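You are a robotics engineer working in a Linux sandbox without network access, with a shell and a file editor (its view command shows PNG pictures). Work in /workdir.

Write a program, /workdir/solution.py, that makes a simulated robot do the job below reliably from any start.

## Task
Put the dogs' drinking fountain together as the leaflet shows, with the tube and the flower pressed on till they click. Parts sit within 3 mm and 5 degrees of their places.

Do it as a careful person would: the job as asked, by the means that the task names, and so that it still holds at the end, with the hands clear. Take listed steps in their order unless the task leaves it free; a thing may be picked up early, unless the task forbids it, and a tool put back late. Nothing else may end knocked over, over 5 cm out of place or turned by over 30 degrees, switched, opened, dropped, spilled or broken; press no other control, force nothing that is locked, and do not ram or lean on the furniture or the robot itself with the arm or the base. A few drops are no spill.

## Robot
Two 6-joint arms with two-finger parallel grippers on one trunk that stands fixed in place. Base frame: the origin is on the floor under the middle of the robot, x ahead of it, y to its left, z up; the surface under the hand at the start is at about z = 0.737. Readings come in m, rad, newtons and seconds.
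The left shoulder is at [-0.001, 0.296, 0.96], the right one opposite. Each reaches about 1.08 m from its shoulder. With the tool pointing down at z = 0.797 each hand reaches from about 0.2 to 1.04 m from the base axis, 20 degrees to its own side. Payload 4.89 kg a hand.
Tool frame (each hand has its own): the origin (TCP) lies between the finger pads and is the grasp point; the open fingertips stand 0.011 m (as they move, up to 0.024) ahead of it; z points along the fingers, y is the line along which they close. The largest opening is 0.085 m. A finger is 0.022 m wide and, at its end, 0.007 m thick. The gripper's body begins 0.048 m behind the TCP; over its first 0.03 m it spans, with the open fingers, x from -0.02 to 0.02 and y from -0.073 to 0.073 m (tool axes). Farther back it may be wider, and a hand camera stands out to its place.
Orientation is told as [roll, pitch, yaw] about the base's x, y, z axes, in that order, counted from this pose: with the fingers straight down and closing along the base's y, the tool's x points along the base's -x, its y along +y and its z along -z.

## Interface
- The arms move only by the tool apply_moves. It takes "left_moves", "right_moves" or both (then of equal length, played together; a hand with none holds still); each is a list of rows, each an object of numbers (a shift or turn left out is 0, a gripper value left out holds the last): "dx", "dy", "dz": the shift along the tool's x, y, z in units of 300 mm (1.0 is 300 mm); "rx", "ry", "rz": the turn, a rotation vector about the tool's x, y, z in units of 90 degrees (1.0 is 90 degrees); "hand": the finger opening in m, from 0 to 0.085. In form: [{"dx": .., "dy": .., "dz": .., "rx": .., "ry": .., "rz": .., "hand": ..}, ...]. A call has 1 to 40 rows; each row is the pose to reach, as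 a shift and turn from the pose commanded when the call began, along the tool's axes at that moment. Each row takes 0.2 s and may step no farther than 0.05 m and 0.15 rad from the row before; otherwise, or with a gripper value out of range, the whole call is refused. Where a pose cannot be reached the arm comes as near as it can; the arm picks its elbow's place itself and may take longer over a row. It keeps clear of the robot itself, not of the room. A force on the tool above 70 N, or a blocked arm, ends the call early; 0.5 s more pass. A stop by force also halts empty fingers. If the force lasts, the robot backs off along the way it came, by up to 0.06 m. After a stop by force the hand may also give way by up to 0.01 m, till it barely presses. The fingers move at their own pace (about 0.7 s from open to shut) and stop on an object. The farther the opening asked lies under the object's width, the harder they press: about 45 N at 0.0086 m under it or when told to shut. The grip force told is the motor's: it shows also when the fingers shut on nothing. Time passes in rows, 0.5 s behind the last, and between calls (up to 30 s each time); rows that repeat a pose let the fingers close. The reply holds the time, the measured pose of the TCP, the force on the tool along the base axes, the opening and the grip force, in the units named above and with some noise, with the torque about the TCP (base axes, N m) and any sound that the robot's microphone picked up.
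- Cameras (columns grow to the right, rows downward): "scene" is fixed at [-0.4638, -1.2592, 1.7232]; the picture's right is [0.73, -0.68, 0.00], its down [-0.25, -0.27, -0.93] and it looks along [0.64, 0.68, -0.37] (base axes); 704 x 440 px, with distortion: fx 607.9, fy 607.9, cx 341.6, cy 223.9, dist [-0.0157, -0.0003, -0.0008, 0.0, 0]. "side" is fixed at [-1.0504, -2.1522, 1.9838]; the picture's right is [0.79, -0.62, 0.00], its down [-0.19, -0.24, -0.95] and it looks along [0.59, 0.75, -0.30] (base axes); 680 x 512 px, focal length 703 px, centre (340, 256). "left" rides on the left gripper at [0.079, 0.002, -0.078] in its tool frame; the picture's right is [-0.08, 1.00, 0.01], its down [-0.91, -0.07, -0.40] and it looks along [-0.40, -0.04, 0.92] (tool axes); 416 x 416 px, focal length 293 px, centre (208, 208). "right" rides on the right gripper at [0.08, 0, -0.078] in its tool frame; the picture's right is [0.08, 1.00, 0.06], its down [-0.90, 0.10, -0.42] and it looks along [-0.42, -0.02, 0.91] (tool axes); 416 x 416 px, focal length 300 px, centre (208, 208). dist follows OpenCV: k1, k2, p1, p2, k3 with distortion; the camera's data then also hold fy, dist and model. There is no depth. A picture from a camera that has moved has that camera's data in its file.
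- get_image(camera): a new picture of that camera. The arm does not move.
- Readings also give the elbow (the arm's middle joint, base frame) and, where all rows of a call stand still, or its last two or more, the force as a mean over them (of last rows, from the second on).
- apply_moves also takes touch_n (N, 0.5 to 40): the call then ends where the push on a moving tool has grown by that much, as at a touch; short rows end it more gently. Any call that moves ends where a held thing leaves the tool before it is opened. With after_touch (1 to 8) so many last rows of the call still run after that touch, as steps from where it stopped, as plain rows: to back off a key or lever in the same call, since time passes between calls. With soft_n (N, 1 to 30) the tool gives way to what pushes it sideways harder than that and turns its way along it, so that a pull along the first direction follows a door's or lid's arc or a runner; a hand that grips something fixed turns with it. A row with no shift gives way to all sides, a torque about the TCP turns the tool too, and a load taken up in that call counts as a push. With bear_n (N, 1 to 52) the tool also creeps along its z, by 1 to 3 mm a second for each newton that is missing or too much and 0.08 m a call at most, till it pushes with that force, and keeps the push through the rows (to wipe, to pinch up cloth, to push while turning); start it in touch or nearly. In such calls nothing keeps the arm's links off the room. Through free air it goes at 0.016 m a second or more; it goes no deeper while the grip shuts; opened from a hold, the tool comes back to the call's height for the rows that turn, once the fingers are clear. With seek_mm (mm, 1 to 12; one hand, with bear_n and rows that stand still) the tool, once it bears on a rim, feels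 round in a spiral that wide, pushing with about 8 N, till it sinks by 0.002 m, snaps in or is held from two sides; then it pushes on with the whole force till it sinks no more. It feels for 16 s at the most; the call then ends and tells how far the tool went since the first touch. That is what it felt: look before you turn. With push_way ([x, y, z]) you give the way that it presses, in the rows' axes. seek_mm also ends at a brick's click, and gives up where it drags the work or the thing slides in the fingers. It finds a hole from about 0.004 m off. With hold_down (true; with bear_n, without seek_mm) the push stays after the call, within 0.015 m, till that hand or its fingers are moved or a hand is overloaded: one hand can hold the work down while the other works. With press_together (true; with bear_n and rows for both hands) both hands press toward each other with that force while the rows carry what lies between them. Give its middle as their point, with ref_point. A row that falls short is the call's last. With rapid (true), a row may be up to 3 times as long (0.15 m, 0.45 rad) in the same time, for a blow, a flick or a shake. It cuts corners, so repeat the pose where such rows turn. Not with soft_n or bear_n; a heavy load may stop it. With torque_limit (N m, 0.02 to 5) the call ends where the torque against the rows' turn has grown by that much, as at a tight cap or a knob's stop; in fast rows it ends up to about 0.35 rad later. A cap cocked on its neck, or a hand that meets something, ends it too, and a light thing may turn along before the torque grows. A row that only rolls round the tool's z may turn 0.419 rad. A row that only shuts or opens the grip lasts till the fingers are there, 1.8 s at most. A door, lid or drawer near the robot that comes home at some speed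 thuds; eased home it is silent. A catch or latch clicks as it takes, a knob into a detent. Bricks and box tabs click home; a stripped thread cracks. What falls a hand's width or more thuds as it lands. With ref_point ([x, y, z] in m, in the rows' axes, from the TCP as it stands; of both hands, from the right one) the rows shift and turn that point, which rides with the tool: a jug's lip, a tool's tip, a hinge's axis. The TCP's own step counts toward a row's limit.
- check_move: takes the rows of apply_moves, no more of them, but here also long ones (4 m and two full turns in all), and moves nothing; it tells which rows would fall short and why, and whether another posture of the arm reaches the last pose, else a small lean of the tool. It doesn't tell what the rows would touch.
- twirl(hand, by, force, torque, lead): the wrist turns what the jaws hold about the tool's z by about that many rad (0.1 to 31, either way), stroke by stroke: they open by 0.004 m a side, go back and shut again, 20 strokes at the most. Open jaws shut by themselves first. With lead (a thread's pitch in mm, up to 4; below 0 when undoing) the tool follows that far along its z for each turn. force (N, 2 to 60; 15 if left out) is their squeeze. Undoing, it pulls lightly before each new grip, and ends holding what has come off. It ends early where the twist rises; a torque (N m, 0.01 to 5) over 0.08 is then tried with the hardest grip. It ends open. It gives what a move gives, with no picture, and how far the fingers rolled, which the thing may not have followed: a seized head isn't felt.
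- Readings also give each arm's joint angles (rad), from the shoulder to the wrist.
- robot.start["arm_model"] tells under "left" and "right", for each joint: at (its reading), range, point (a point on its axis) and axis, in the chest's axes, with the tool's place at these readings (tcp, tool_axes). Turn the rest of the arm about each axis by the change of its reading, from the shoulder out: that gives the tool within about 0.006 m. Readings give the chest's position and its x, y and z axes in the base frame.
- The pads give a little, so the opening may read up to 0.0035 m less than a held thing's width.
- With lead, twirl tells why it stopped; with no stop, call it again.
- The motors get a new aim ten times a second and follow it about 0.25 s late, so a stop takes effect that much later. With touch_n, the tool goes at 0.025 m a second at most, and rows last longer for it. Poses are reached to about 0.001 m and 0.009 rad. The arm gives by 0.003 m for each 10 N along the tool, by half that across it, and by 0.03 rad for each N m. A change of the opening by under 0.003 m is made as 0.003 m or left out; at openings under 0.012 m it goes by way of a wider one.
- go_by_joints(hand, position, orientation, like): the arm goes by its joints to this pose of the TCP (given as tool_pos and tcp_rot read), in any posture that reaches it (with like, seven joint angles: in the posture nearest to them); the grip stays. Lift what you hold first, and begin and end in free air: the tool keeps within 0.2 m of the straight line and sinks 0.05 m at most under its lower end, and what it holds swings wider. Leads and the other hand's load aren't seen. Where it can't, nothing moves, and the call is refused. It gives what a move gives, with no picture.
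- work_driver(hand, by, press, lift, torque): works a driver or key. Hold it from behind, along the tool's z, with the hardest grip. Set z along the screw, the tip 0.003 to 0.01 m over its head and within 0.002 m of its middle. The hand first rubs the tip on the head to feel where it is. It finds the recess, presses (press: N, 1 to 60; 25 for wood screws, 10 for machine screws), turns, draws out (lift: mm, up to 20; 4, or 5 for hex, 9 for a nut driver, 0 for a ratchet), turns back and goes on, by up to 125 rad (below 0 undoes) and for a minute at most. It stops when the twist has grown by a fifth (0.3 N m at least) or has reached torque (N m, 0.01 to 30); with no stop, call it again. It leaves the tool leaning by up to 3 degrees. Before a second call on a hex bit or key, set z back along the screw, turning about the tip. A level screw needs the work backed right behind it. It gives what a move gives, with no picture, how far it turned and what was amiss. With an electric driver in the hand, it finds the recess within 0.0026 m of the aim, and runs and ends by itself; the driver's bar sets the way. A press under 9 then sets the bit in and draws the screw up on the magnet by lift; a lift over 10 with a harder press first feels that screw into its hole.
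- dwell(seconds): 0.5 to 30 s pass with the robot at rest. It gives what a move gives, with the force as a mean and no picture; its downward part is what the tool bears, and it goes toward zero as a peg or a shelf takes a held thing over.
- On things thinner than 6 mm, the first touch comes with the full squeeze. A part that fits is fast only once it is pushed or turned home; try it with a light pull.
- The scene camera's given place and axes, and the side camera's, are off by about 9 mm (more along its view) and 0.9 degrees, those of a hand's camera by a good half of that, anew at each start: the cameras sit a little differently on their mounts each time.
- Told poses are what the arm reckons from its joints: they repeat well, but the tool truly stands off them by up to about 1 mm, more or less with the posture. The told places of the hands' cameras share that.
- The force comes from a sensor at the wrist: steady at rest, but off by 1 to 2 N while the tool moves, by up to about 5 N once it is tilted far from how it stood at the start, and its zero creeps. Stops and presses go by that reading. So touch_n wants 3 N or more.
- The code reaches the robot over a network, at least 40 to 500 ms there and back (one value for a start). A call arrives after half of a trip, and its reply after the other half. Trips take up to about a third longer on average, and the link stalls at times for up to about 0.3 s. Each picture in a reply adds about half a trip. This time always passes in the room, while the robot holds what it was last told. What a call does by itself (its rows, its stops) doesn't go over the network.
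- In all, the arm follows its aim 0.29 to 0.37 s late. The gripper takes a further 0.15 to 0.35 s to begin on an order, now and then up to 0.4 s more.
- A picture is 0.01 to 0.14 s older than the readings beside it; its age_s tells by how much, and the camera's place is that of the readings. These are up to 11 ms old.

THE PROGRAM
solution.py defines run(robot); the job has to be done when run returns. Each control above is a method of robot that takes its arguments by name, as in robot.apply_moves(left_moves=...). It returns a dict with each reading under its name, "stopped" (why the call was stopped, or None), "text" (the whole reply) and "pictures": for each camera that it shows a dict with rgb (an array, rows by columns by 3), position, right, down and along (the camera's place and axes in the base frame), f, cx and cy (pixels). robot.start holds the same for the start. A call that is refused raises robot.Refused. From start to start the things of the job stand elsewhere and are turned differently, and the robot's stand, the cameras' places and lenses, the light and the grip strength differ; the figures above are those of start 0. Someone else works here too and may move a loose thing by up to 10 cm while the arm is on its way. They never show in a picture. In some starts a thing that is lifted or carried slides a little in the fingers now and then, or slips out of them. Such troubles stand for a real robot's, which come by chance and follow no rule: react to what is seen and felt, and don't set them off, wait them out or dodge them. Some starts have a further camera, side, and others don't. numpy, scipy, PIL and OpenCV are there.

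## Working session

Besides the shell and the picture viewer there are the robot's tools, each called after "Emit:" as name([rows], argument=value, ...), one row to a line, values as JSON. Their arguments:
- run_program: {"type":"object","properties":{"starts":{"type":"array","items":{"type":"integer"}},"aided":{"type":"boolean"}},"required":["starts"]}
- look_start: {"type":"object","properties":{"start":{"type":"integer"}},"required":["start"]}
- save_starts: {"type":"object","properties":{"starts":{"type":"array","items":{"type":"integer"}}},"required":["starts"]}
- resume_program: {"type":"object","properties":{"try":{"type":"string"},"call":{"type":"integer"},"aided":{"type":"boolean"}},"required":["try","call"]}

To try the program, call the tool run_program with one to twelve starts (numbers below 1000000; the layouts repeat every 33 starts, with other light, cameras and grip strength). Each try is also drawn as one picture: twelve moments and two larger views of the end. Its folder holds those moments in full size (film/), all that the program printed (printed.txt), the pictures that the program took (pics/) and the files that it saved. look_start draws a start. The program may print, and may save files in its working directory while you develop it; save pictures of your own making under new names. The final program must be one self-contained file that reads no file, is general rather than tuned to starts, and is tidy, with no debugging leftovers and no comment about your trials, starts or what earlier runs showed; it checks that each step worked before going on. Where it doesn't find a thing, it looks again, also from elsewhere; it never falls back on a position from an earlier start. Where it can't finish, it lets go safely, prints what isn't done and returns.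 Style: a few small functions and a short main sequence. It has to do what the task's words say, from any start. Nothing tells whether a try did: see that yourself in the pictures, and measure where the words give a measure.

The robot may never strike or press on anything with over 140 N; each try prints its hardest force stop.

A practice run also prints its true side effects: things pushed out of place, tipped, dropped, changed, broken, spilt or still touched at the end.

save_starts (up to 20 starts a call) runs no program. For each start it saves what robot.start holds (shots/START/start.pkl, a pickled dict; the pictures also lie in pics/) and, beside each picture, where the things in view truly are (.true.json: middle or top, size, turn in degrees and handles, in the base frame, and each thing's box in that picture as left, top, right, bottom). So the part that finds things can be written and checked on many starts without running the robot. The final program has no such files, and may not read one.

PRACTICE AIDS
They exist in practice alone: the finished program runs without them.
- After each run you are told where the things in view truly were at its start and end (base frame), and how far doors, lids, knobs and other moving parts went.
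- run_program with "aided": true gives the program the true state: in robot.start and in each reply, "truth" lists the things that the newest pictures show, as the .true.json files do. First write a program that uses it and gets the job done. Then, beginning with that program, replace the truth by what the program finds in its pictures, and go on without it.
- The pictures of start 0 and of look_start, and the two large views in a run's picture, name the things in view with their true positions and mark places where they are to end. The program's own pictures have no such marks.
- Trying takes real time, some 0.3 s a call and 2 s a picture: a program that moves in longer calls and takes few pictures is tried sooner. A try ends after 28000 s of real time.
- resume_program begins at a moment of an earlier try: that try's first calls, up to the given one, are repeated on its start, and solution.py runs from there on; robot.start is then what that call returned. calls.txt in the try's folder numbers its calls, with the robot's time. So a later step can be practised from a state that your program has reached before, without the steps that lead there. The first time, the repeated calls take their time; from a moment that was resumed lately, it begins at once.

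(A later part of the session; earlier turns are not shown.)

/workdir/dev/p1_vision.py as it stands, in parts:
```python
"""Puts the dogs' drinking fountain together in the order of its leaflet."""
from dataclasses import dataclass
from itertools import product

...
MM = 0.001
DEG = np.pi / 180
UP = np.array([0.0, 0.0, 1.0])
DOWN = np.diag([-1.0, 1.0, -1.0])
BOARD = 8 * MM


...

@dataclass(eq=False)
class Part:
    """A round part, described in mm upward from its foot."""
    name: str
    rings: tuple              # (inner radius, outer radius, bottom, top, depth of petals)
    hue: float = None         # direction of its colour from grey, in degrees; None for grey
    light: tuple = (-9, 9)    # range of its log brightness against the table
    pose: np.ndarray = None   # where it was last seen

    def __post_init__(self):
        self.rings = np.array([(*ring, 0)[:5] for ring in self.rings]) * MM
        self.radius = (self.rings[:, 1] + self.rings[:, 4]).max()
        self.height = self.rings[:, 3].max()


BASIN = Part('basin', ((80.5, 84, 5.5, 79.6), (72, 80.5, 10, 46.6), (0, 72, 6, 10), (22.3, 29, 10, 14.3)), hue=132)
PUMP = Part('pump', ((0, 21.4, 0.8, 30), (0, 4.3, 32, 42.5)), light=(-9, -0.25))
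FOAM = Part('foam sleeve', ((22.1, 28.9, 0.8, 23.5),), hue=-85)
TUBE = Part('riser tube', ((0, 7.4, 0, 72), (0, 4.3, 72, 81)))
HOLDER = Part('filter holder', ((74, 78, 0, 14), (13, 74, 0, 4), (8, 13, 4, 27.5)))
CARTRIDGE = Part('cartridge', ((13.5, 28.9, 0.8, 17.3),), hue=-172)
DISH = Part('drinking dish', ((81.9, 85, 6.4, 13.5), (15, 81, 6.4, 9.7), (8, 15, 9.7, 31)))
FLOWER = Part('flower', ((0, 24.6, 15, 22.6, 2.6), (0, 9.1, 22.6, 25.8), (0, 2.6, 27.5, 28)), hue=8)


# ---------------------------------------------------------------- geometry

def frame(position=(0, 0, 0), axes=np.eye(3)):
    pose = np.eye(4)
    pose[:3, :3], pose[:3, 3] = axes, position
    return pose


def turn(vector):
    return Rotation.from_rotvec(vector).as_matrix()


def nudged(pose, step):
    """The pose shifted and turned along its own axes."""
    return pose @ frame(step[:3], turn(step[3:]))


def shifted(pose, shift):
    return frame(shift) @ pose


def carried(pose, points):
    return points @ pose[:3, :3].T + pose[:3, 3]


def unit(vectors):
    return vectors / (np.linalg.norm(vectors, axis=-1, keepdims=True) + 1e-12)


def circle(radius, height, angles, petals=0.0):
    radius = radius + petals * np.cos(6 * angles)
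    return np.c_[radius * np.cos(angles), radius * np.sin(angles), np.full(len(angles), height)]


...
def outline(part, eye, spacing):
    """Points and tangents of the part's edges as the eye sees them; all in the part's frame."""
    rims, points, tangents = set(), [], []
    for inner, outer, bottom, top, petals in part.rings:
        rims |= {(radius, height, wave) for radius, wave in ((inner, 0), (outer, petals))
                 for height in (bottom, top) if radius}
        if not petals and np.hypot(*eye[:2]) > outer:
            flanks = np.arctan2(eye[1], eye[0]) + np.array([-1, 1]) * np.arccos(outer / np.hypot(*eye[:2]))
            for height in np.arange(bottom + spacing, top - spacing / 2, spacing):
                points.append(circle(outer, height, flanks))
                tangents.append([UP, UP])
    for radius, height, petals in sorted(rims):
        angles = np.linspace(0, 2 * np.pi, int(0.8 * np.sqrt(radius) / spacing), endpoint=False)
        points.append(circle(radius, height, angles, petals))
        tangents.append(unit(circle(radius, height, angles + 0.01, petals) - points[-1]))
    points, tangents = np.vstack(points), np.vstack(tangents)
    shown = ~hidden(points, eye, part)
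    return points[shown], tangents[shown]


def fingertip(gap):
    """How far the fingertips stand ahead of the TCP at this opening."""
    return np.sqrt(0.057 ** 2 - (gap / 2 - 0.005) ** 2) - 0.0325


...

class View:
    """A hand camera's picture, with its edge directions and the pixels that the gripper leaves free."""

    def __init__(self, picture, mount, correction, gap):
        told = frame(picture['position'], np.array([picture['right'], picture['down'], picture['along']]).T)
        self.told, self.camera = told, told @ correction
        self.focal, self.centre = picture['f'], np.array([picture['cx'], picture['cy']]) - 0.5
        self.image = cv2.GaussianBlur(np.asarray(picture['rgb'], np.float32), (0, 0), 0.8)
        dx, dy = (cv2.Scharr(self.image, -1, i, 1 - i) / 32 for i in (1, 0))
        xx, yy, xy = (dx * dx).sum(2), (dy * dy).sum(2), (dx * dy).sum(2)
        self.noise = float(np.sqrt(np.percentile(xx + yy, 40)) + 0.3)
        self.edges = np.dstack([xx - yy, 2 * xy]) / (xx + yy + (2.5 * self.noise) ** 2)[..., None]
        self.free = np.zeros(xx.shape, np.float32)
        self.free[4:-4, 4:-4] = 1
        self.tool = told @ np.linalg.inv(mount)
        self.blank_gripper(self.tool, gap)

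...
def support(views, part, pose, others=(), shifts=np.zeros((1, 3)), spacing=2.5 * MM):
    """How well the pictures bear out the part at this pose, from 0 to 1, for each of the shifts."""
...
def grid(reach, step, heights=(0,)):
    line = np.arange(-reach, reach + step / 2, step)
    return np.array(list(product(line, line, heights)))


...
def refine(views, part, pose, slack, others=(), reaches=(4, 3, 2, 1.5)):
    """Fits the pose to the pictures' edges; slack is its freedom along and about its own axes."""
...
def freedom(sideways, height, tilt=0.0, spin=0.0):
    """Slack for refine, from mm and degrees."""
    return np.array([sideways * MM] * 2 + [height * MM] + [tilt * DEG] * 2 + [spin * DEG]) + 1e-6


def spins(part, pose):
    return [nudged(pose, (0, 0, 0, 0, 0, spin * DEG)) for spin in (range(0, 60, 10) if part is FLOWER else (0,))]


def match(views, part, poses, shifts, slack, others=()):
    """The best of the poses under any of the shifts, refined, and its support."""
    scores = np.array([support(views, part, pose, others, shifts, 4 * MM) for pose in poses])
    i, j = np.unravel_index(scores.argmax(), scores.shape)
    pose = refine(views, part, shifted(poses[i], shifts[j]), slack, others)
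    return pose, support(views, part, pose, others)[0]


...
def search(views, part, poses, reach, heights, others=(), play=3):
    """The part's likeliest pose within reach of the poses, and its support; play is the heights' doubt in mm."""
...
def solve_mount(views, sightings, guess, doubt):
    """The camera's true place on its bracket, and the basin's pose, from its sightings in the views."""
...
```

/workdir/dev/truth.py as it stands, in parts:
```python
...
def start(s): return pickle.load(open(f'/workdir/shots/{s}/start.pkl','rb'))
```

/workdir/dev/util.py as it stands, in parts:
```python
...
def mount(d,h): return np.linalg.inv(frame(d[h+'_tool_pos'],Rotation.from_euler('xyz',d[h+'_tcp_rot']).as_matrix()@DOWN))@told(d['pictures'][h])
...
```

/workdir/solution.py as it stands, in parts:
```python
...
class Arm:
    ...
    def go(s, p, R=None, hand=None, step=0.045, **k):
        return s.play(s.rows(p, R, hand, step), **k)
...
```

```bash
cd /workdir/dev; python3 - <<'E'
s=open('p1_vision.py').read()
s=s.replace("int(0.8 * np.sqrt(radius) / spacing)","int(3 + 6 * radius / (1 + radius / 0.06) / spacing)")
a=s.index("@dataclass"); b=s.index("# ---------------------------------------------------------------- geometry")
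s=s[:a]+'''class Part:
    """A round part; lengths are given in mm and kept in m.

    rings: its shape as (inner radius, outer radius, bottom, top[, depth of petals]), upward from its foot
    hue, light: its colour's direction from grey in degrees, or else its range of log brightness against the table
    grip: the width to hold, its height, the lowest height for a fingertip, and how far under the width to close
    seat, entry: the height of its foot over the table when it is home, and where it first meets the fountain
    mate: the part that it has to be centred on
    """

    def __init__(self, name, rings, hue=None, light=(-9, 9), grip=(0, 0, 0, 0), seat=0, entry=0, mate=None,
                 clicks=False):
        self.name, self.hue, self.light, self.mate, self.clicks = name, hue, light, mate, clicks
        self.rings = np.array([(*ring, 0)[:5] for ring in rings]) * MM
        self.radius = (self.rings[:, 1] + self.rings[:, 4]).max()
        self.height = self.rings[:, 3].max()
        self.width, self.grip_height, self.grip_floor, self.squeeze = np.array(grip) * MM
        self.seat, self.entry = seat * MM, entry * MM
        self.pose = None


BASIN = Part('basin', ((80.5, 84, 5.5, 79.6), (72, 80.5, 10, 46.6), (0, 72, 6, 10), (22.3, 29, 10, 14.3)), hue=132)
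PUMP = Part('pump', ((0, 21.4, 0.8, 30), (0, 4.3, 32, 42.5)), light=(-9, -0.25),
            grip=(43, 22, 11, 9), seat=6, entry=15)
FOAM = Part('foam sleeve', ((22.1, 28.9, 0.8, 23.5),), hue=-85,
            grip=(58, 15, 7, 1.2), seat=14.5, entry=38, mate=PUMP)
TUBE = Part('riser tube', ((0, 7.4, 0, 72), (0, 4.3, 72, 81)), light=(-9, 0.05),
            grip=(15, 58, 30, 15), seat=38, entry=50, mate=PUMP, clicks=True)
HOLDER = Part('filter holder', ((74, 78, 0, 14), (13, 74, 0, 4), (8, 13, 4, 27.5)),
              grip=(26, 20, 8, 10), seat=46.6, entry=120)
CARTRIDGE = Part('cartridge', ((13.5, 28.9, 0.8, 17.3),), hue=-172,
                 grip=(58, 12, 4.5, 8), seat=50.6, entry=120, mate=HOLDER)
DISH = Part('drinking dish', ((81.9, 85, 6.4, 13.5), (15, 81, 6.4, 9.7), (8, 15, 9.7, 31)),
            grip=(30, 24, 13, 10), seat=73.3, entry=120)
FLOWER = Part('flower', ((0, 24.6, 15, 22.6, 2.6), (0, 9.1, 22.6, 25.8), (0, 2.6, 27.5, 28)), hue=8,
              grip=(50, 19, 7, 10), seat=110, entry=120, mate=DISH, clicks=True)
LEAFLET = (PUMP, FOAM, TUBE, HOLDER, CARTRIDGE, DISH, FLOWER)


class Trouble(Exception):
    """A step did not work out."""


'''+s[b:]
s=s.replace("from dataclasses import dataclass\n","")
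open('p1_vision.py','w').write(s)
E
cat > p2_arm.py <<'E'


# ---------------------------------------------------------------- arms

def leaning(heading, lean):
    """Tool axes with the camera facing the heading and the fingers tipped that way by lean."""
    return turn(heading * UP) @ turn((0, -lean, 0)) @ DOWN


def raised(pose, height):
    """The pose lifted to at least this height."""
    return shifted(pose, max(0, height - pose[2, 3]) * UP)


class Arm:
    """One arm with its gripper and camera; aim is the commanded pose, pose the measured one."""

    def __init__(self, robot, side):
        self.robot, self.side, self.sign = robot, side, 1 if side == 'left' else -1
        self.shoulder = np.add(robot.start['arm_model'][side]['point'][0], robot.start['chest position'])
        self.clicked = False
        self.read(robot.start)
        self.aim, self.correction = self.pose, np.eye(4)
        self.mount = np.linalg.inv(self.pose) @ camera_pose(robot.start['pictures'].get(side) or self.picture())

    def read(self, reply):
        self.pose = frame(reply[f'{self.side}_tool_pos'],
                          Rotation.from_euler('xyz', reply[f'{self.side}_tcp_rot']).as_matrix() @ DOWN)
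        self.gap, self.stopped = reply[f'{self.side}_finger_gap'], reply['stopped'] or ''
        self.force = np.array(reply[f'{self.side}_force'])
        self.clicked |= any(sound in str(reply.get('heard')) for sound in ('snap', 'click'))

    def picture(self):
        return self.robot.get_image(camera=self.side)['pictures'][self.side]

    def look(self):
        return View(self.picture(), self.mount, self.correction, self.gap)

    def rows(self, poses, step):
        """Rows for apply_moves that lead from the commanded pose straight through the poses."""
        rows = []
        for begin, end in zip((self.aim,) + poses, poses):
            shift = end[:3, 3] - begin[:3, 3]
            twist = Rotation.from_matrix(end[:3, :3] @ begin[:3, :3].T).as_rotvec()
            count = int(max(np.linalg.norm(shift) / step, np.linalg.norm(twist) / 0.13)) + 1
            for share in np.arange(1, count + 1) / count:
                pose = frame(begin[:3, 3] + share * shift, turn(share * twist) @ begin[:3, :3])
                local = np.linalg.inv(self.aim) @ pose
                values = np.r_[local[:3, 3] / 0.3, Rotation.from_matrix(local[:3, :3]).as_rotvec() / (90 * DEG)]
                rows.append(dict(zip(('dx', 'dy', 'dz', 'rx', 'ry', 'rz'), values.tolist())))
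        return rows

    def play(self, rows, **options):
        self.read(self.robot.apply_moves(**{f'{self.side}_moves': rows}, **options))

    def move(self, *poses, gap=None, step=0.04):
        """Moves through free air; raises Trouble if the arm is stopped or falls short."""
        rows = self.rows(poses, step)
        if len(rows) > 40 and len(poses) > 1:
            self.move(*poses[:-1], gap=gap, step=step)
            return self.move(poses[-1], step=step)
        self.play(rows if gap is None else [dict(row, hand=float(gap)) for row in rows])
        miss = self.pose[:3, 3] - poses[-1][:3, 3]
        if self.stopped or np.linalg.norm(miss) > 8 * MM:
            self.aim = self.pose
            raise Trouble(self.stopped or f'the {self.side} arm fell short')
        askew = abs(self.pose[:3, :3] - poses[-1][:3, :3]).max() > 0.012
        self.aim = self.pose if askew or np.linalg.norm(miss) > 1.5 * MM else shifted(poses[-1], 0.25 * miss)

    def feel(self, pose, newtons, step=3 * MM):
        """Moves toward the pose until the push has grown by so many newtons; tells whether it did."""
        begin, way = self.aim[:3, 3], unit(pose[:3, 3] - self.aim[:3, 3])
        self.play(self.rows((pose,), max(step, (pose[:3, 3] - begin) @ way / 39)), touch_n=newtons)
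        if self.stopped and 'as much as was asked' not in self.stopped:
            self.aim = self.pose
            raise Trouble(self.stopped)
        self.aim = frame(begin + way * ((self.pose[:3, 3] - begin) @ way), pose[:3, :3]) if self.stopped else pose
        return bool(self.stopped)

    def set_gap(self, gap):
        self.play([{'hand': float(np.clip(gap, 0, 0.085))}])

    def bearing(self, point):
        """The heading of the arm's plane when its wrist is over the point."""
        x, y, _ = point - self.shoulder
        return np.arctan2(y, x) + self.sign * np.arcsin(min(1, 0.134 / np.hypot(x, y)))

    def posture(self, pose):
        """The distance from shoulder to wrist and the roll of the last joint at this pose."""
        wrist = pose[:3, 3] - 0.242 * pose[:3, 2]
        across = turn(self.bearing(wrist) * UP)[:, 1]
        link = unit(np.cross(pose[:3, 2], across))
        stretch = np.linalg.norm(wrist - 0.1 * link + self.sign * 0.134 * across - self.shoulder)
        return stretch, np.arctan2(link @ pose[:3, 1], -link @ pose[:3, 0])

    def reaches(self, *poses):
        return all(0.24 < stretch < 0.803 and abs(roll) < 2.7 for stretch, roll in map(self.posture, poses))

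    def viewpoint(self, target, distance, swing=0.0, lean=0.0):
        """A pose in reach, as near to this swing and lean as may be, that aims the camera at the target."""
        for share, lean in product((1, 0.6, 0.3, 0), np.arange(lean, 46 * DEG, 5 * DEG)):
            axes = leaning(self.bearing(target) + share * swing, lean)
            pose = frame(target - axes @ (self.mount[:3, 3] + distance * self.mount[:3, 2]), axes)
            if self.reaches(pose):
                return pose
        raise Trouble(f'the {self.side} hand cannot look at {target.round(2)}')


def gripper_points(gap):
    """Points on the outside of fingers, gripper, camera and wrist, in the tool frame."""
    tip, pad = fingertip(gap), gap / 2
    corners = [(0.011, pad, tip), (0.011, pad + 0.008, tip), (0.008, pad + 0.013, tip - 0.008),
               (0.012, pad + 0.019, tip - 0.026), (0.016, pad + 0.028, tip - 0.042),
               (0.02, 0.06 + 0.3 * pad, -0.055), (0.04, 0.045, -0.08), (0.06, 0.06, -0.2)]
    points = [(x * i, y * j, z) for x, y, z in corners for i in (-1, 0, 1) for j in (-1, 1)]
    return np.array(points + [(x, y, -0.042 - 0.43 * x) for x in (0.06, 0.072, 0.085, 0.1) for y in (-0.025, 0, 0.025)])


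def clearance(points, parts):
    """The least distance of the points from the parts, taken to be solid down to the table."""
    least = 0.02
    for part in parts:
        x, y, z = carried(np.linalg.inv(part.pose), points).T
        inner, outer, bottom, top, petals = part.rings.T[..., None]
        radial = np.maximum(inner - np.hypot(x, y), np.hypot(x, y) - outer - petals)
        axial = z - top if tilt(part.pose) < 20 * DEG else np.maximum(z - top, bottom - z)
        least = min(least, np.maximum(radial, axial).min())
    return least


def hold(part, lean):
    """The tool's pose in the part's frame when it grips the part with this lean."""
    depth = (part.grip_height - part.grip_floor - 0.011 * abs(np.sin(lean))) / np.cos(lean)
    axes = leaning(0, lean)
    return frame(part.grip_height * UP - axes[:, 2] * (fingertip(part.width) - np.clip(depth, 2 * MM, 16 * MM)), axes)


def opening(part):
    return part.width + 18 * MM
E
cat > p3_task.py <<'E'


# ---------------------------------------------------------------- the bench

class Bench:
    """Both arms and what is known of the things on the table."""

    def __init__(self, robot):
        self.left, self.right = self.arms = Arm(robot, 'left'), Arm(robot, 'right')
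        self.table = TABLE
        self.fitted = [BASIN]
        for part in (BASIN,) + LEAFLET:
            part.pose = None

    def others(self, part):
        return [other for other in (BASIN,) + LEAFLET if other is not part and other.pose is not None]

    def nearest(self, pose):
        """The arms, the one nearer to the pose first."""
        return sorted(self.arms, key=lambda arm: np.linalg.norm(pose[:3, 3] - arm.shoulder))

    def park(self, arm):
        """Draws the hand back toward its shoulder, out of the other's way and off the wall."""
        way = unit((BASIN.pose[:3, 3] - arm.shoulder) * (1, 1, 0))
        spot = arm.shoulder + 0.4 * way + 0.08 * UP
        if np.linalg.norm(arm.pose[:3, 3] - spot) > 0.02:
            arm.move(self.overhead(arm, arm.aim), frame(spot, leaning(arm.bearing(spot), 0)))

    def overhead(self, arm, pose):
        """The pose lifted clear of all things, and drawn in where that is out of reach."""
        pose = raised(pose, self.table + 0.19)
        excess = max(0, arm.posture(pose)[0] - 0.808)
        return shifted(pose, 1.1 * excess * unit((arm.shoulder - pose[:3, 3]) * (1, 1, 0)))

    def travel(self, arm, pose, gap=0.085):
        """Takes the empty hand over all things to the pose."""
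        self.park(self.left if arm is self.right else self.right)
        if arm.aim[2, 3] < self.table + 0.15:
            arm.move(self.overhead(arm, arm.aim))
        arm.move(self.overhead(arm, arm.aim), self.overhead(arm, pose), pose, gap=gap)

    def view(self, arm, target, distance, swing=0.0, lean=0.0):
        self.travel(arm, arm.viewpoint(target, distance, swing, lean))
        return arm.look()

    def fountain(self):
        """The fitted parts as one shape."""
        shape = Part('fountain', np.vstack([part.rings + part.seat * np.array([0, 0, 1, 1, 0])
                                            for part in self.fitted]) / MM, hue=BASIN.hue)
        shape.pose = BASIN.pose
        return shape

    def set_fountain(self, pose):
        for part in self.fitted:
            part.pose = frame(pose[:3, 3] + part.seat * UP)

    def grounded(self, pose):
        """The pose set exactly on the table or on a board, whichever is nearer."""
        level = self.table + BOARD * (pose[2, 3] > self.table + BOARD / 2)
        return shifted(pose, (level - pose[2, 3]) * UP)


def find_basin(bench):
    """Turns the hand cameras over the table from where they are until one sees the basin."""
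    for heading, arm in product((25, 0, 50, -25), (bench.right, bench.left)):
        arm.move(frame(arm.aim[:3, 3], leaning(-arm.sign * heading * DEG, 20 * DEG)))
        views = [arm.look()]
        eye, along = views[0].camera[:3, 3], views[0].camera[:3, 2]
        middle = frame(eye + along * (TABLE - eye[2]) / along[2])
        pose, score = search(views, BASIN, [middle], 0.4, np.arange(-0.03, 0.031, 0.01), play=10)
        if score > 0.5:
            BASIN.pose = pose
            return
    raise Trouble('the basin was not found')


def calibrate(bench):
    """Views the basin from several sides to find each camera's true mounting and the table's height."""
    for arm, doubt in zip(bench.nearest(BASIN.pose), (1.0, 0.5 * MM)):
        views, sightings = [], []
        for swing, lean in ((0, 35), (60, 20), (30, 0), (-30, 0), (-60, 20)):
            view = bench.view(arm, BASIN.pose[:3, 3] + 0.05 * UP, 0.28, swing * DEG, lean * DEG)
            pose, score = search([view], BASIN, [BASIN.pose], 0.13, np.arange(-0.02, 0.021, 0.008), play=10)
            if score > 0.45:
                views.append(view)
                sightings.append(refine([view], BASIN, pose, freedom(10, 10, 2)))
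        steady = [i for i, pose in enumerate(sightings) if apart(pose, sightings[-1]) < 0.035]
        if len(steady) < 4:
            raise Trouble('the basin did not stay in sight')
        views, sightings = [views[i] for i in steady], [sightings[i] for i in steady]
        arm.correction, pose = solve_mount(views, sightings, BASIN.pose, doubt)
        if min(support([view], BASIN, pose)[0] for view in views) < 0.45:
            raise Trouble('the basin moved while it was measured')
        if doubt > 0.1:
            BASIN.pose, bench.table = pose, pose[2, 3]


def survey(bench, arm, middle, parts, swing=25 * DEG):
    """Looks at the table around middle from two sides and notes which of the parts stand there."""
    views = [bench.view(arm, middle, 0.42, side * swing, 15 * DEG) for side in (-1, 1)]
    for part in sorted(parts, key=lambda part: -part.radius):
        pose, score = search(views, part, [frame(middle)], 0.3, (0, BOARD), bench.others(part), play=0.3)
        if score > 0.45:
            part.pose = pose


def find_parts(bench):
    """Surveys the table beside and before the basin until every loose part has been seen."""
    for swing, (ahead, aside) in product((25, 45), ((0, 0.2), (-0.07, -0.27), (-0.17, 0), (-0.15, 0.2), (-0.2, -0.25))):
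        missing = [part for part in LEAFLET if part.pose is None]
        middle = shifted(BASIN.pose, (ahead, aside, 0))
        if missing:
            survey(bench, bench.nearest(middle)[0], middle[:3, 3], missing, swing * DEG)


def sight(bench, view, part, reach=0.012):
    """Updates a standing part's pose from a close view; tells whether it is still there."""
    pose, score = match([view], part, spins(part, part.pose), grid(reach, 0.0015), freedom(5, 0.1, 0, 20),
                        bench.others(part))
    if score > 0.4:
        part.pose = pose
    return score > 0.4


def sight_fountain(bench, view, held=()):
    """Updates the fountain's pose from a view, in which the held parts may hide it."""
    shape = bench.fountain()
    pose, score = match([view], shape, [shape.pose], grid(0.009, 0.0015), freedom(5, 0.02), held)
    if score < 0.35:
        pose, score = match([view], shape, [shape.pose], grid(0.12, 0.003), freedom(5, 0.02), held)
    if score < 0.35:
        raise Trouble('the basin is not where it was')
    bench.set_fountain(frame((*pose[:2, 3], bench.table)))


# ---------------------------------------------------------------- planning

def grip_options(bench, arm, part, pose, lean, lift, beyond=0.0):
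    """Costs and part poses, turned about the part's axis, for the ways to have it in hand there with this lean."""
    points, obstacles = gripper_points(opening(part)), bench.others(part)
    for spin in range(0, 360, 60 if part is FLOWER else 15):
        turned = nudged(pose, (0, 0, 0, 0, 0, spin * DEG))
        tool = turned @ hold(part, lean)
        above = shifted(tool, (lift - pose[2, 3]) * UP)
        if arm.reaches(tool, above, shifted(above, beyond * turned[:3, 0])):
            outside = carried(tool, points)
            room = min(clearance(outside, obstacles), outside[:, 2].min() - bench.table + 6 * MM)
            if room > 1.5 * MM:
                yield abs(arm.posture(tool)[1]) / DEG / 6 + 3 * max(0, 8 - room / MM), turned


def plan(bench, part, goal, arms):
    """The cheapest way to bring the part to the goal pose: (cost, arm, lean, part's pose, goal pose), or None."""
    plans, lift = [], carry_height(bench)
    for arm, lean in product(arms, np.arange(0, 41, 5) * DEG):
        ends = [min(grip_options(bench, arm, part, pose, lean, lift, beyond), key=first, default=None)
                for pose, beyond in ((part.pose, 0), (goal, overshoot(part)))]
        if all(ends):
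            plans.append((ends[0][0] + ends[1][0] + lean / DEG, arm, lean, ends[0][1], ends[1][1]))
    return min(plans, key=first, default=None)


def carry_height(bench):
    return bench.table + (0.135 if TUBE in bench.fitted else 0.11)


def overshoot(part):
    """How far past the fountain a wide part is held so that the camera sees the basin's rim."""
    return 0.03 if part.radius > 0.05 else 0.0


def free_spot(bench, part):
    """A clear place on the table before the basin, where the other hand can take the part over."""
    def room(spot):
        return min([0.045] + [apart(spot, other.pose) - other.radius - part.radius for other in bench.others(part)])

    spots = circle(0.185, 0, (180 + np.array([0, -15, 15, -30, 30, -45, 45])) * DEG)
    return max((shifted(BASIN.pose, spot) for spot in spots), key=lambda spot: round(room(spot), 3))


# ---------------------------------------------------------------- handling

def pick(bench, arm, part, lean):
    """Grips the part, watching it on the way down, and returns its pose in the tool frame."""
    heading = part.pose[:3, 0]

    def grasp(above=0.0):
        turns = [nudged(part.pose, (0, 0, 0, 0, 0, spin * DEG)) for spin in range(0, 360, 60 if part is FLOWER else 1)]
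        part.pose = max(turns, key=lambda pose: pose[:3, 0] @ heading)
        return shifted(part.pose @ hold(part, lean), above * UP)

    clear = part.height - part.grip_height + 0.028
    bench.travel(arm, grasp(0.1), opening(part))
    for next_height in (clear, clear - 0.005):
        if not sight(bench, arm.look(), part):
            part.pose = None
            raise Trouble(f'the {part.name} is not where it was')
        arm.move(grasp(next_height))
    if arm.feel(grasp(), 5, 5 * MM):
        raise Trouble(f'the fingers met something over the {part.name}')
    arm.set_gap(part.width - part.squeeze)
    view = arm.look()
    if abs(arm.gap - part.width) > 5 * MM or not sight(bench, view, part, 0.003):
        raise Trouble(f'the fingers missed the {part.name}')
    grasp()
    return np.linalg.inv(view.tool) @ part.pose


def check_grip(view, part, grip):
    """The part's pose in the tool frame, measured anew if it has slid in the fingers."""
    pose = view.tool @ grip
    before = support([view], part, pose)[0]
    pivot = frame(part.grip_height * UP)
    poses = [pose @ nudged(pivot, (0, 0, 0, 0, angle * DEG, 0)) @ np.linalg.inv(pivot) for angle in range(-24, 25, 3)]
    shifts = grid(0.012, 0.0012) @ pose[:3, [0, 2, 1]].T
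    slid, score = match([view], part, poses, shifts, np.array([3 * MM, 0.5 * MM, 3 * MM, DEG, 5 * DEG, 5 * DEG]))
    if score < 0.35:
        raise Trouble(f'the {part.name} is not in the fingers')
    return np.linalg.inv(view.tool) @ slid if score > before + 0.04 else grip


def aim_at_seat(bench, arm, part, goal, grip):
    """Measures the part in hand and the fountain in one picture; returns the goal and the grip."""
    view = arm.look()
    grip = check_grip(view, part, grip)
    part.pose = view.tool @ grip
    sight_fountain(bench, view, [part])
    centre = BASIN.pose
    if part.mate:
        centre = refine([view], part.mate, part.mate.pose, freedom(1, 0.02), bench.others(part.mate), (2.5, 2, 1.5))
    return frame((*centre[:2, 3], goal[2, 3]), goal[:3, :3]), grip


def lower(arm, part, home):
    """Lowers the part toward the tool pose home, trying a little to each side where it catches."""
    near = 4 * MM if part.clicks else 2 * MM
    for aside in np.vstack([np.zeros((2, 3)), circle(1.2 * MM, 0, np.arange(6) * 2.1 + 0.5)]):
        if aside.any():
            arm.move(shifted(raised(home, arm.pose[2, 3] + 1.5 * MM), aside))
        arm.feel(shifted(home, aside - 3 * MM * UP), 6 if arm.stopped or aside.any() else 4, 2.5 * MM)
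        if arm.pose[2, 3] - home[2, 3] < near:
            return
    raise Trouble(f'the {part.name} does not go down')


def press(arm, forces):
    """Presses straight down, ever harder, until a click is heard."""
    for newtons in forces:
        if not arm.clicked:
            rest, along = arm.aim, arm.aim[:3, 2]
            give = 0.15 * MM * (UP + along * along[2])
            if not arm.feel(shifted(rest, -give * (newtons + 12)), newtons, MM):
                arm.move(raised(arm.aim, arm.pose[2, 3]))


def release(bench, arm, part):
    if arm.aim[2, 3] < arm.pose[2, 3] - MM:
        arm.move(raised(arm.aim, arm.pose[2, 3]))
    arm.set_gap(part.width + 12 * MM)
    arm.move(bench.overhead(arm, shifted(arm.aim, 0.04 * UP)), step=0.025)


def insert(bench, arm, part, goal, grip):
    """Carries the held part over the fountain, lowers it home and lets go."""
    def tool(height, beyond=0.0):
        return shifted(raised(goal, height), beyond * goal[:3, 0]) @ np.linalg.inv(grip)

    entry = bench.table + part.entry + 5 * MM
    arm.move(raised(arm.aim @ grip, carry_height(bench)) @ np.linalg.inv(grip), step=0.02)
    arm.move(tool(carry_height(bench), overshoot(part)), step=0.03)
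    goal, grip = aim_at_seat(bench, arm, part, goal, grip)
    if carry_height(bench) > entry + 0.03:
        arm.move(tool(carry_height(bench)), tool(entry + 0.012), step=0.02)
        goal, grip = aim_at_seat(bench, arm, part, goal, grip)
    arm.move(tool(entry))
    arm.clicked = False
    lower(arm, part, tool(0))
    if part.clicks:
        press(arm, (14, 22, 30))
    release(bench, arm, part)
    part.pose = goal


def set_down(bench, arm, part, goal, grip):
    """Carries the held part to the goal on the table and lets go."""
    arm.move(raised(arm.aim @ grip, carry_height(bench)) @ np.linalg.inv(grip), step=0.02)
    arm.move(raised(goal, carry_height(bench)) @ np.linalg.inv(grip), step=0.03)
    tool = goal @ np.linalg.inv(check_grip(arm.look(), part, grip))
    arm.move(shifted(tool, 0.025 * UP), step=0.02)
    arm.feel(shifted(tool, -5 * MM * UP), 4)
    release(bench, arm, part)
    part.pose = goal


def seated(bench, arm, part):
    """Looks at the part on the fountain and tells whether it is home."""
    view = arm.look()
    if part is not DISH:
        sight_fountain(bench, view, [part])
    seat = shifted(BASIN.pose, part.seat * UP)
    shifts = grid(0.004, 0.002, np.arange(0, 0.031, 0.003))
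    part.pose, score = match([view], part, spins(part, seat), shifts, freedom(3, 3, 3, 20), bench.others(part))
    return score > 0.35 and np.linalg.norm(part.pose[:3, 3] - seat[:3, 3]) < 3 * MM and tilt(part.pose) < 4 * DEG


def fit(bench, part):
    """Brings one part to its place in the fountain, by way of the other hand where one cannot reach both ends."""
    find_parts(bench)
    if part.pose is None:
        raise Trouble(f'the {part.name} was not found')
    seat = shifted(BASIN.pose, part.seat * UP)
    route = plan(bench, part, seat, bench.arms)
    if route is None:
        route = plan(bench, part, free_spot(bench, part), bench.arms)
        if route is None:
            raise Trouble(f'the {part.name} cannot be reached')
        _, arm, lean, part.pose, goal = route
        set_down(bench, arm, part, goal, pick(bench, arm, part, lean))
        return False
    _, arm, lean, part.pose, goal = route
    insert(bench, arm, part, goal, pick(bench, arm, part, lean))
    seated(bench, arm, part)
    return True


def run(robot):
    bench = Bench(robot)
    try:
        find_basin(bench)
        calibrate(bench)
        for part in LEAFLET:
            fit(bench, part) or fit(bench, part)
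            bench.fitted.append(part)
    except Trouble as trouble:
        print('Not done:', trouble)
        for arm in bench.arms:
            arm.look()
        robot.get_image(camera='scene')
E
python3 - <<'E'
s=open('p1_vision.py').read()
s=s.replace("BOARD = 8 * MM\n","TABLE = 0.737       # rough height of the table top; the cameras measure it\nBOARD = 8 * MM      # thickness of the boards that parts may stand on\n")
s=s.replace('''def circle(radius''','''def apart(one, other):
    """The level distance between two poses."""
    return np.linalg.norm(one[:2, 3] - other[:2, 3])


def tilt(pose):
    return np.arccos(pose[2, 2].clip(-1, 1))


def first(items):
    return items[0]


def circle(radius''')
s=s.replace('''class View:''','''def camera_pose(picture):
    axes = np.array([picture['right'], picture['down'], picture['along']]).T
    return frame(picture['position'], Rotation.from_matrix(axes).as_matrix())


class View:''')
s=s.replace("""        told = frame(picture['position'], np.array([picture['right'], picture['down'], picture['along']]).T)
""","""        told = camera_pose(picture)
""")
open('p1_vision.py','w').write(s)
E
cat > p9_debug.py <<'E'


# ---- development wrapper
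import pickle as _pk, sys as _sys, traceback as _tb
np.set_printoptions(precision=1, suppress=True, linewidth=170)
_LOG, _TRUE, _OUT = [], {}, []
_NAMES = {'basin': 'fountain basin', 'fountain': 'fountain basin', 'pump': 'fountain pump', 'cartridge': 'carbon cartridge', 'flower': 'flower spout'}
def _p(*a): _OUT.append(' '.join(map(str, a)))
_print = print
def print(*a): _p('PRINT', *a); _print('[call %d]' % len(_LOG), *a)
def _who(n=2):
    f = _sys._getframe(n); out = []
    while f and f.f_code.co_name != 'run':
        if f.f_code.co_name not in ('play', 'picture', 'look', 'w', 'call', '<listcomp>', '<lambda>'): out.append(f.f_code.co_name)
        f = f.f_back
    return '<'.join(out[:3])
class _Rec:
    def __init__(s, robot):
        s.r, s.start, s.Refused = robot, robot.start, robot.Refused
        for t in robot.start.get('truth') or []: _TRUE[t['name']] = t
    def __getattr__(s, name):
        def call(**k):
            r = getattr(s.r, name)(**k); _LOG.append((name, k, r))
            if r.get('pictures'):
                for t in r.get('truth') or []: _TRUE[t['name']] = t
            if name == 'apply_moves':
                h = 'left' if 'left_moves' in k else 'right'; st = r['stopped'] or ''
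                _p('#%d' % len(_LOG), '%.0fs' % r['t'], h[0], _who(), np.array(r[h + '_tool_pos']) * 1000, np.array(r[h + '_tcp_rot']) / DEG, 'F', np.array(r[h + '_force']), 'gap %.1f %.0fN' % (r[h + '_finger_gap'] * 1000, r[h + '_grasp_force']), {a: b for a, b in k.items() if 'moves' not in a} or '', 'TOUCH' if 'as was asked' in st else st, *[l for l in r['text'].split('\n') if not l.startswith(('t:', 'left_', 'right_', 'chest', 'left joints', 'right joints', 'stopped'))])
            return r
        return call
def _show(part, pose):
    if pose is None: return 'None'
    t = _TRUE.get(_NAMES.get(part.name, part.name)); s = '%s tilt %.1f' % (pose[:3, 3] * 1000, tilt(pose) / DEG)
    H = {'basin': 80, 'fountain': 80, 'pump': 44, 'foam sleeve': 24, 'riser tube': 82, 'filter holder': 28, 'cartridge': 18, 'drinking dish': 32, 'flower': 28}[part.name]
    if t: s += ' err %s ttilt %s' % ((pose[:3, 3] + pose[:3, 2] * H / 2000 - t['centre']) * 1000, t['tilt'])
    return s
_FITS = []
def _wrap(name, fmt):
    f = globals().get(name)
    def w(*a, **k):
        r = f(*a, **k); who = _who()
        if not who.startswith(('search', 'match')):
            _p('   @%d' % len(_LOG), name, who.split('<')[0], fmt(r, *a))
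            if name in ('match', 'search', 'refine'): _FITS.append((len(_LOG), who, a[0], a[1], r if name == 'refine' else r[0]))
            if not _KEEP: _FITS.clear()
        return r
    if f: globals()[name] = w
_KEEP = False
_wrap('match', lambda r, v, p, *a: '%s %.2f %s' % (p.name, r[1], _show(p, r[0])))
_wrap('search', lambda r, v, p, *a: '%s %.2f %s' % (p.name, r[1], _show(p, r[0])))
_wrap('refine', lambda r, v, p, *a: '%s %s' % (p.name, _show(p, r)))
_wrap('solve_mount', lambda r, v, *a: '%s %s basin %s %s' % (r[0][:3, 3] * 1000, Rotation.from_matrix(r[0][:3, :3]).as_rotvec() * 1000, _show(BASIN, r[1]), [round(float(support([x], BASIN, r[1])[0]), 2) for x in v]))
_wrap('plan', lambda r, b, p, *a: p.name + ' ' + ('None' if r is None else 'cost %.0f %s lean %.0f' % (r[0], r[1].side, r[2] / DEG)))
_wrap('check_grip', lambda r, v, p, g: '%s before %.2f %s' % ('SAME' if r is g else 'SLID', support([v], p, v.tool @ g)[0], _show(p, v.tool @ g)))
_wrap('seated', lambda r, *a: str(r))
_run = run
def run(robot):
    try: _run(_Rec(robot))
    except Exception:
        print(_tb.format_exc()); raise
    finally:
        if not _KEEP:
            _pk.dump((robot.start, _LOG), open('log.pkl', 'wb')); open('log.txt', 'w').write('\n'.join(_OUT) + '\n')
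E
cat > build.sh <<'E'
cd /workdir/dev; cat p1_vision.py p2_arm.py p3_task.py > clean.py; cat clean.py p9_debug.py > dbg.py
if [ "$1" = clean ]; then cp clean.py ../solution.py; else cp dbg.py ../solution.py; fi; python3 -c "import dbg"; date
E
sh build.sh
```

```text
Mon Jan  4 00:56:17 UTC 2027
```

Emit:
run_program(starts=[15], aided=true)

```text
start 15: the program ran to its end; ended at 255 s after 147 calls; force stops 0; side effects: none; picture: runs/009_start15/film.png
truly, at the start (base frame, m): fountain basin middle [0.725, -0.056, 0.785], turned 84.0 degrees; fountain pump middle [0.689, 0.187, 0.775], turned 47.0 degrees; foam sleeve middle [0.721, 0.305, 0.765], turned -5.0 degrees; filter holder middle [0.853, -0.236, 0.767], turned 50.0 degrees; carbon cartridge middle [0.672, -0.391, 0.754], turned -111.0 degrees; drinking dish middle [0.818, 0.175, 0.769], turned -144.0 degrees; riser tube middle [0.941, -0.338, 0.794], turned 62.0 degrees; flower spout middle [0.527, -0.257, 0.759], turned -70.0 degrees; pump parts board middle [0.781, 0.196, 0.751], turned -106.0 degrees
truly, at the end (base frame, m): fountain basin middle [0.725, -0.056, 0.785], turned 84.0 degrees; fountain pump middle [0.725, -0.056, 0.773], turned 33.0 degrees; foam sleeve middle [0.725, -0.056, 0.772], turned -34.0 degrees; filter holder middle [0.725, -0.056, 0.806], turned 65.0 degrees; carbon cartridge middle [0.725, -0.055, 0.805], turned -81.0 degrees; drinking dish middle [0.725, -0.056, 0.834], turned -173.0 degrees; riser tube middle [0.725, -0.056, 0.824], turned 77.0 degrees; flower spout middle [0.527, -0.257, 0.759], turned -70.0 degrees; spout parts board middle [0.84, -0.266, 0.754], turned -68.0 degrees
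[call 144] Not done: the left arm fell short
```

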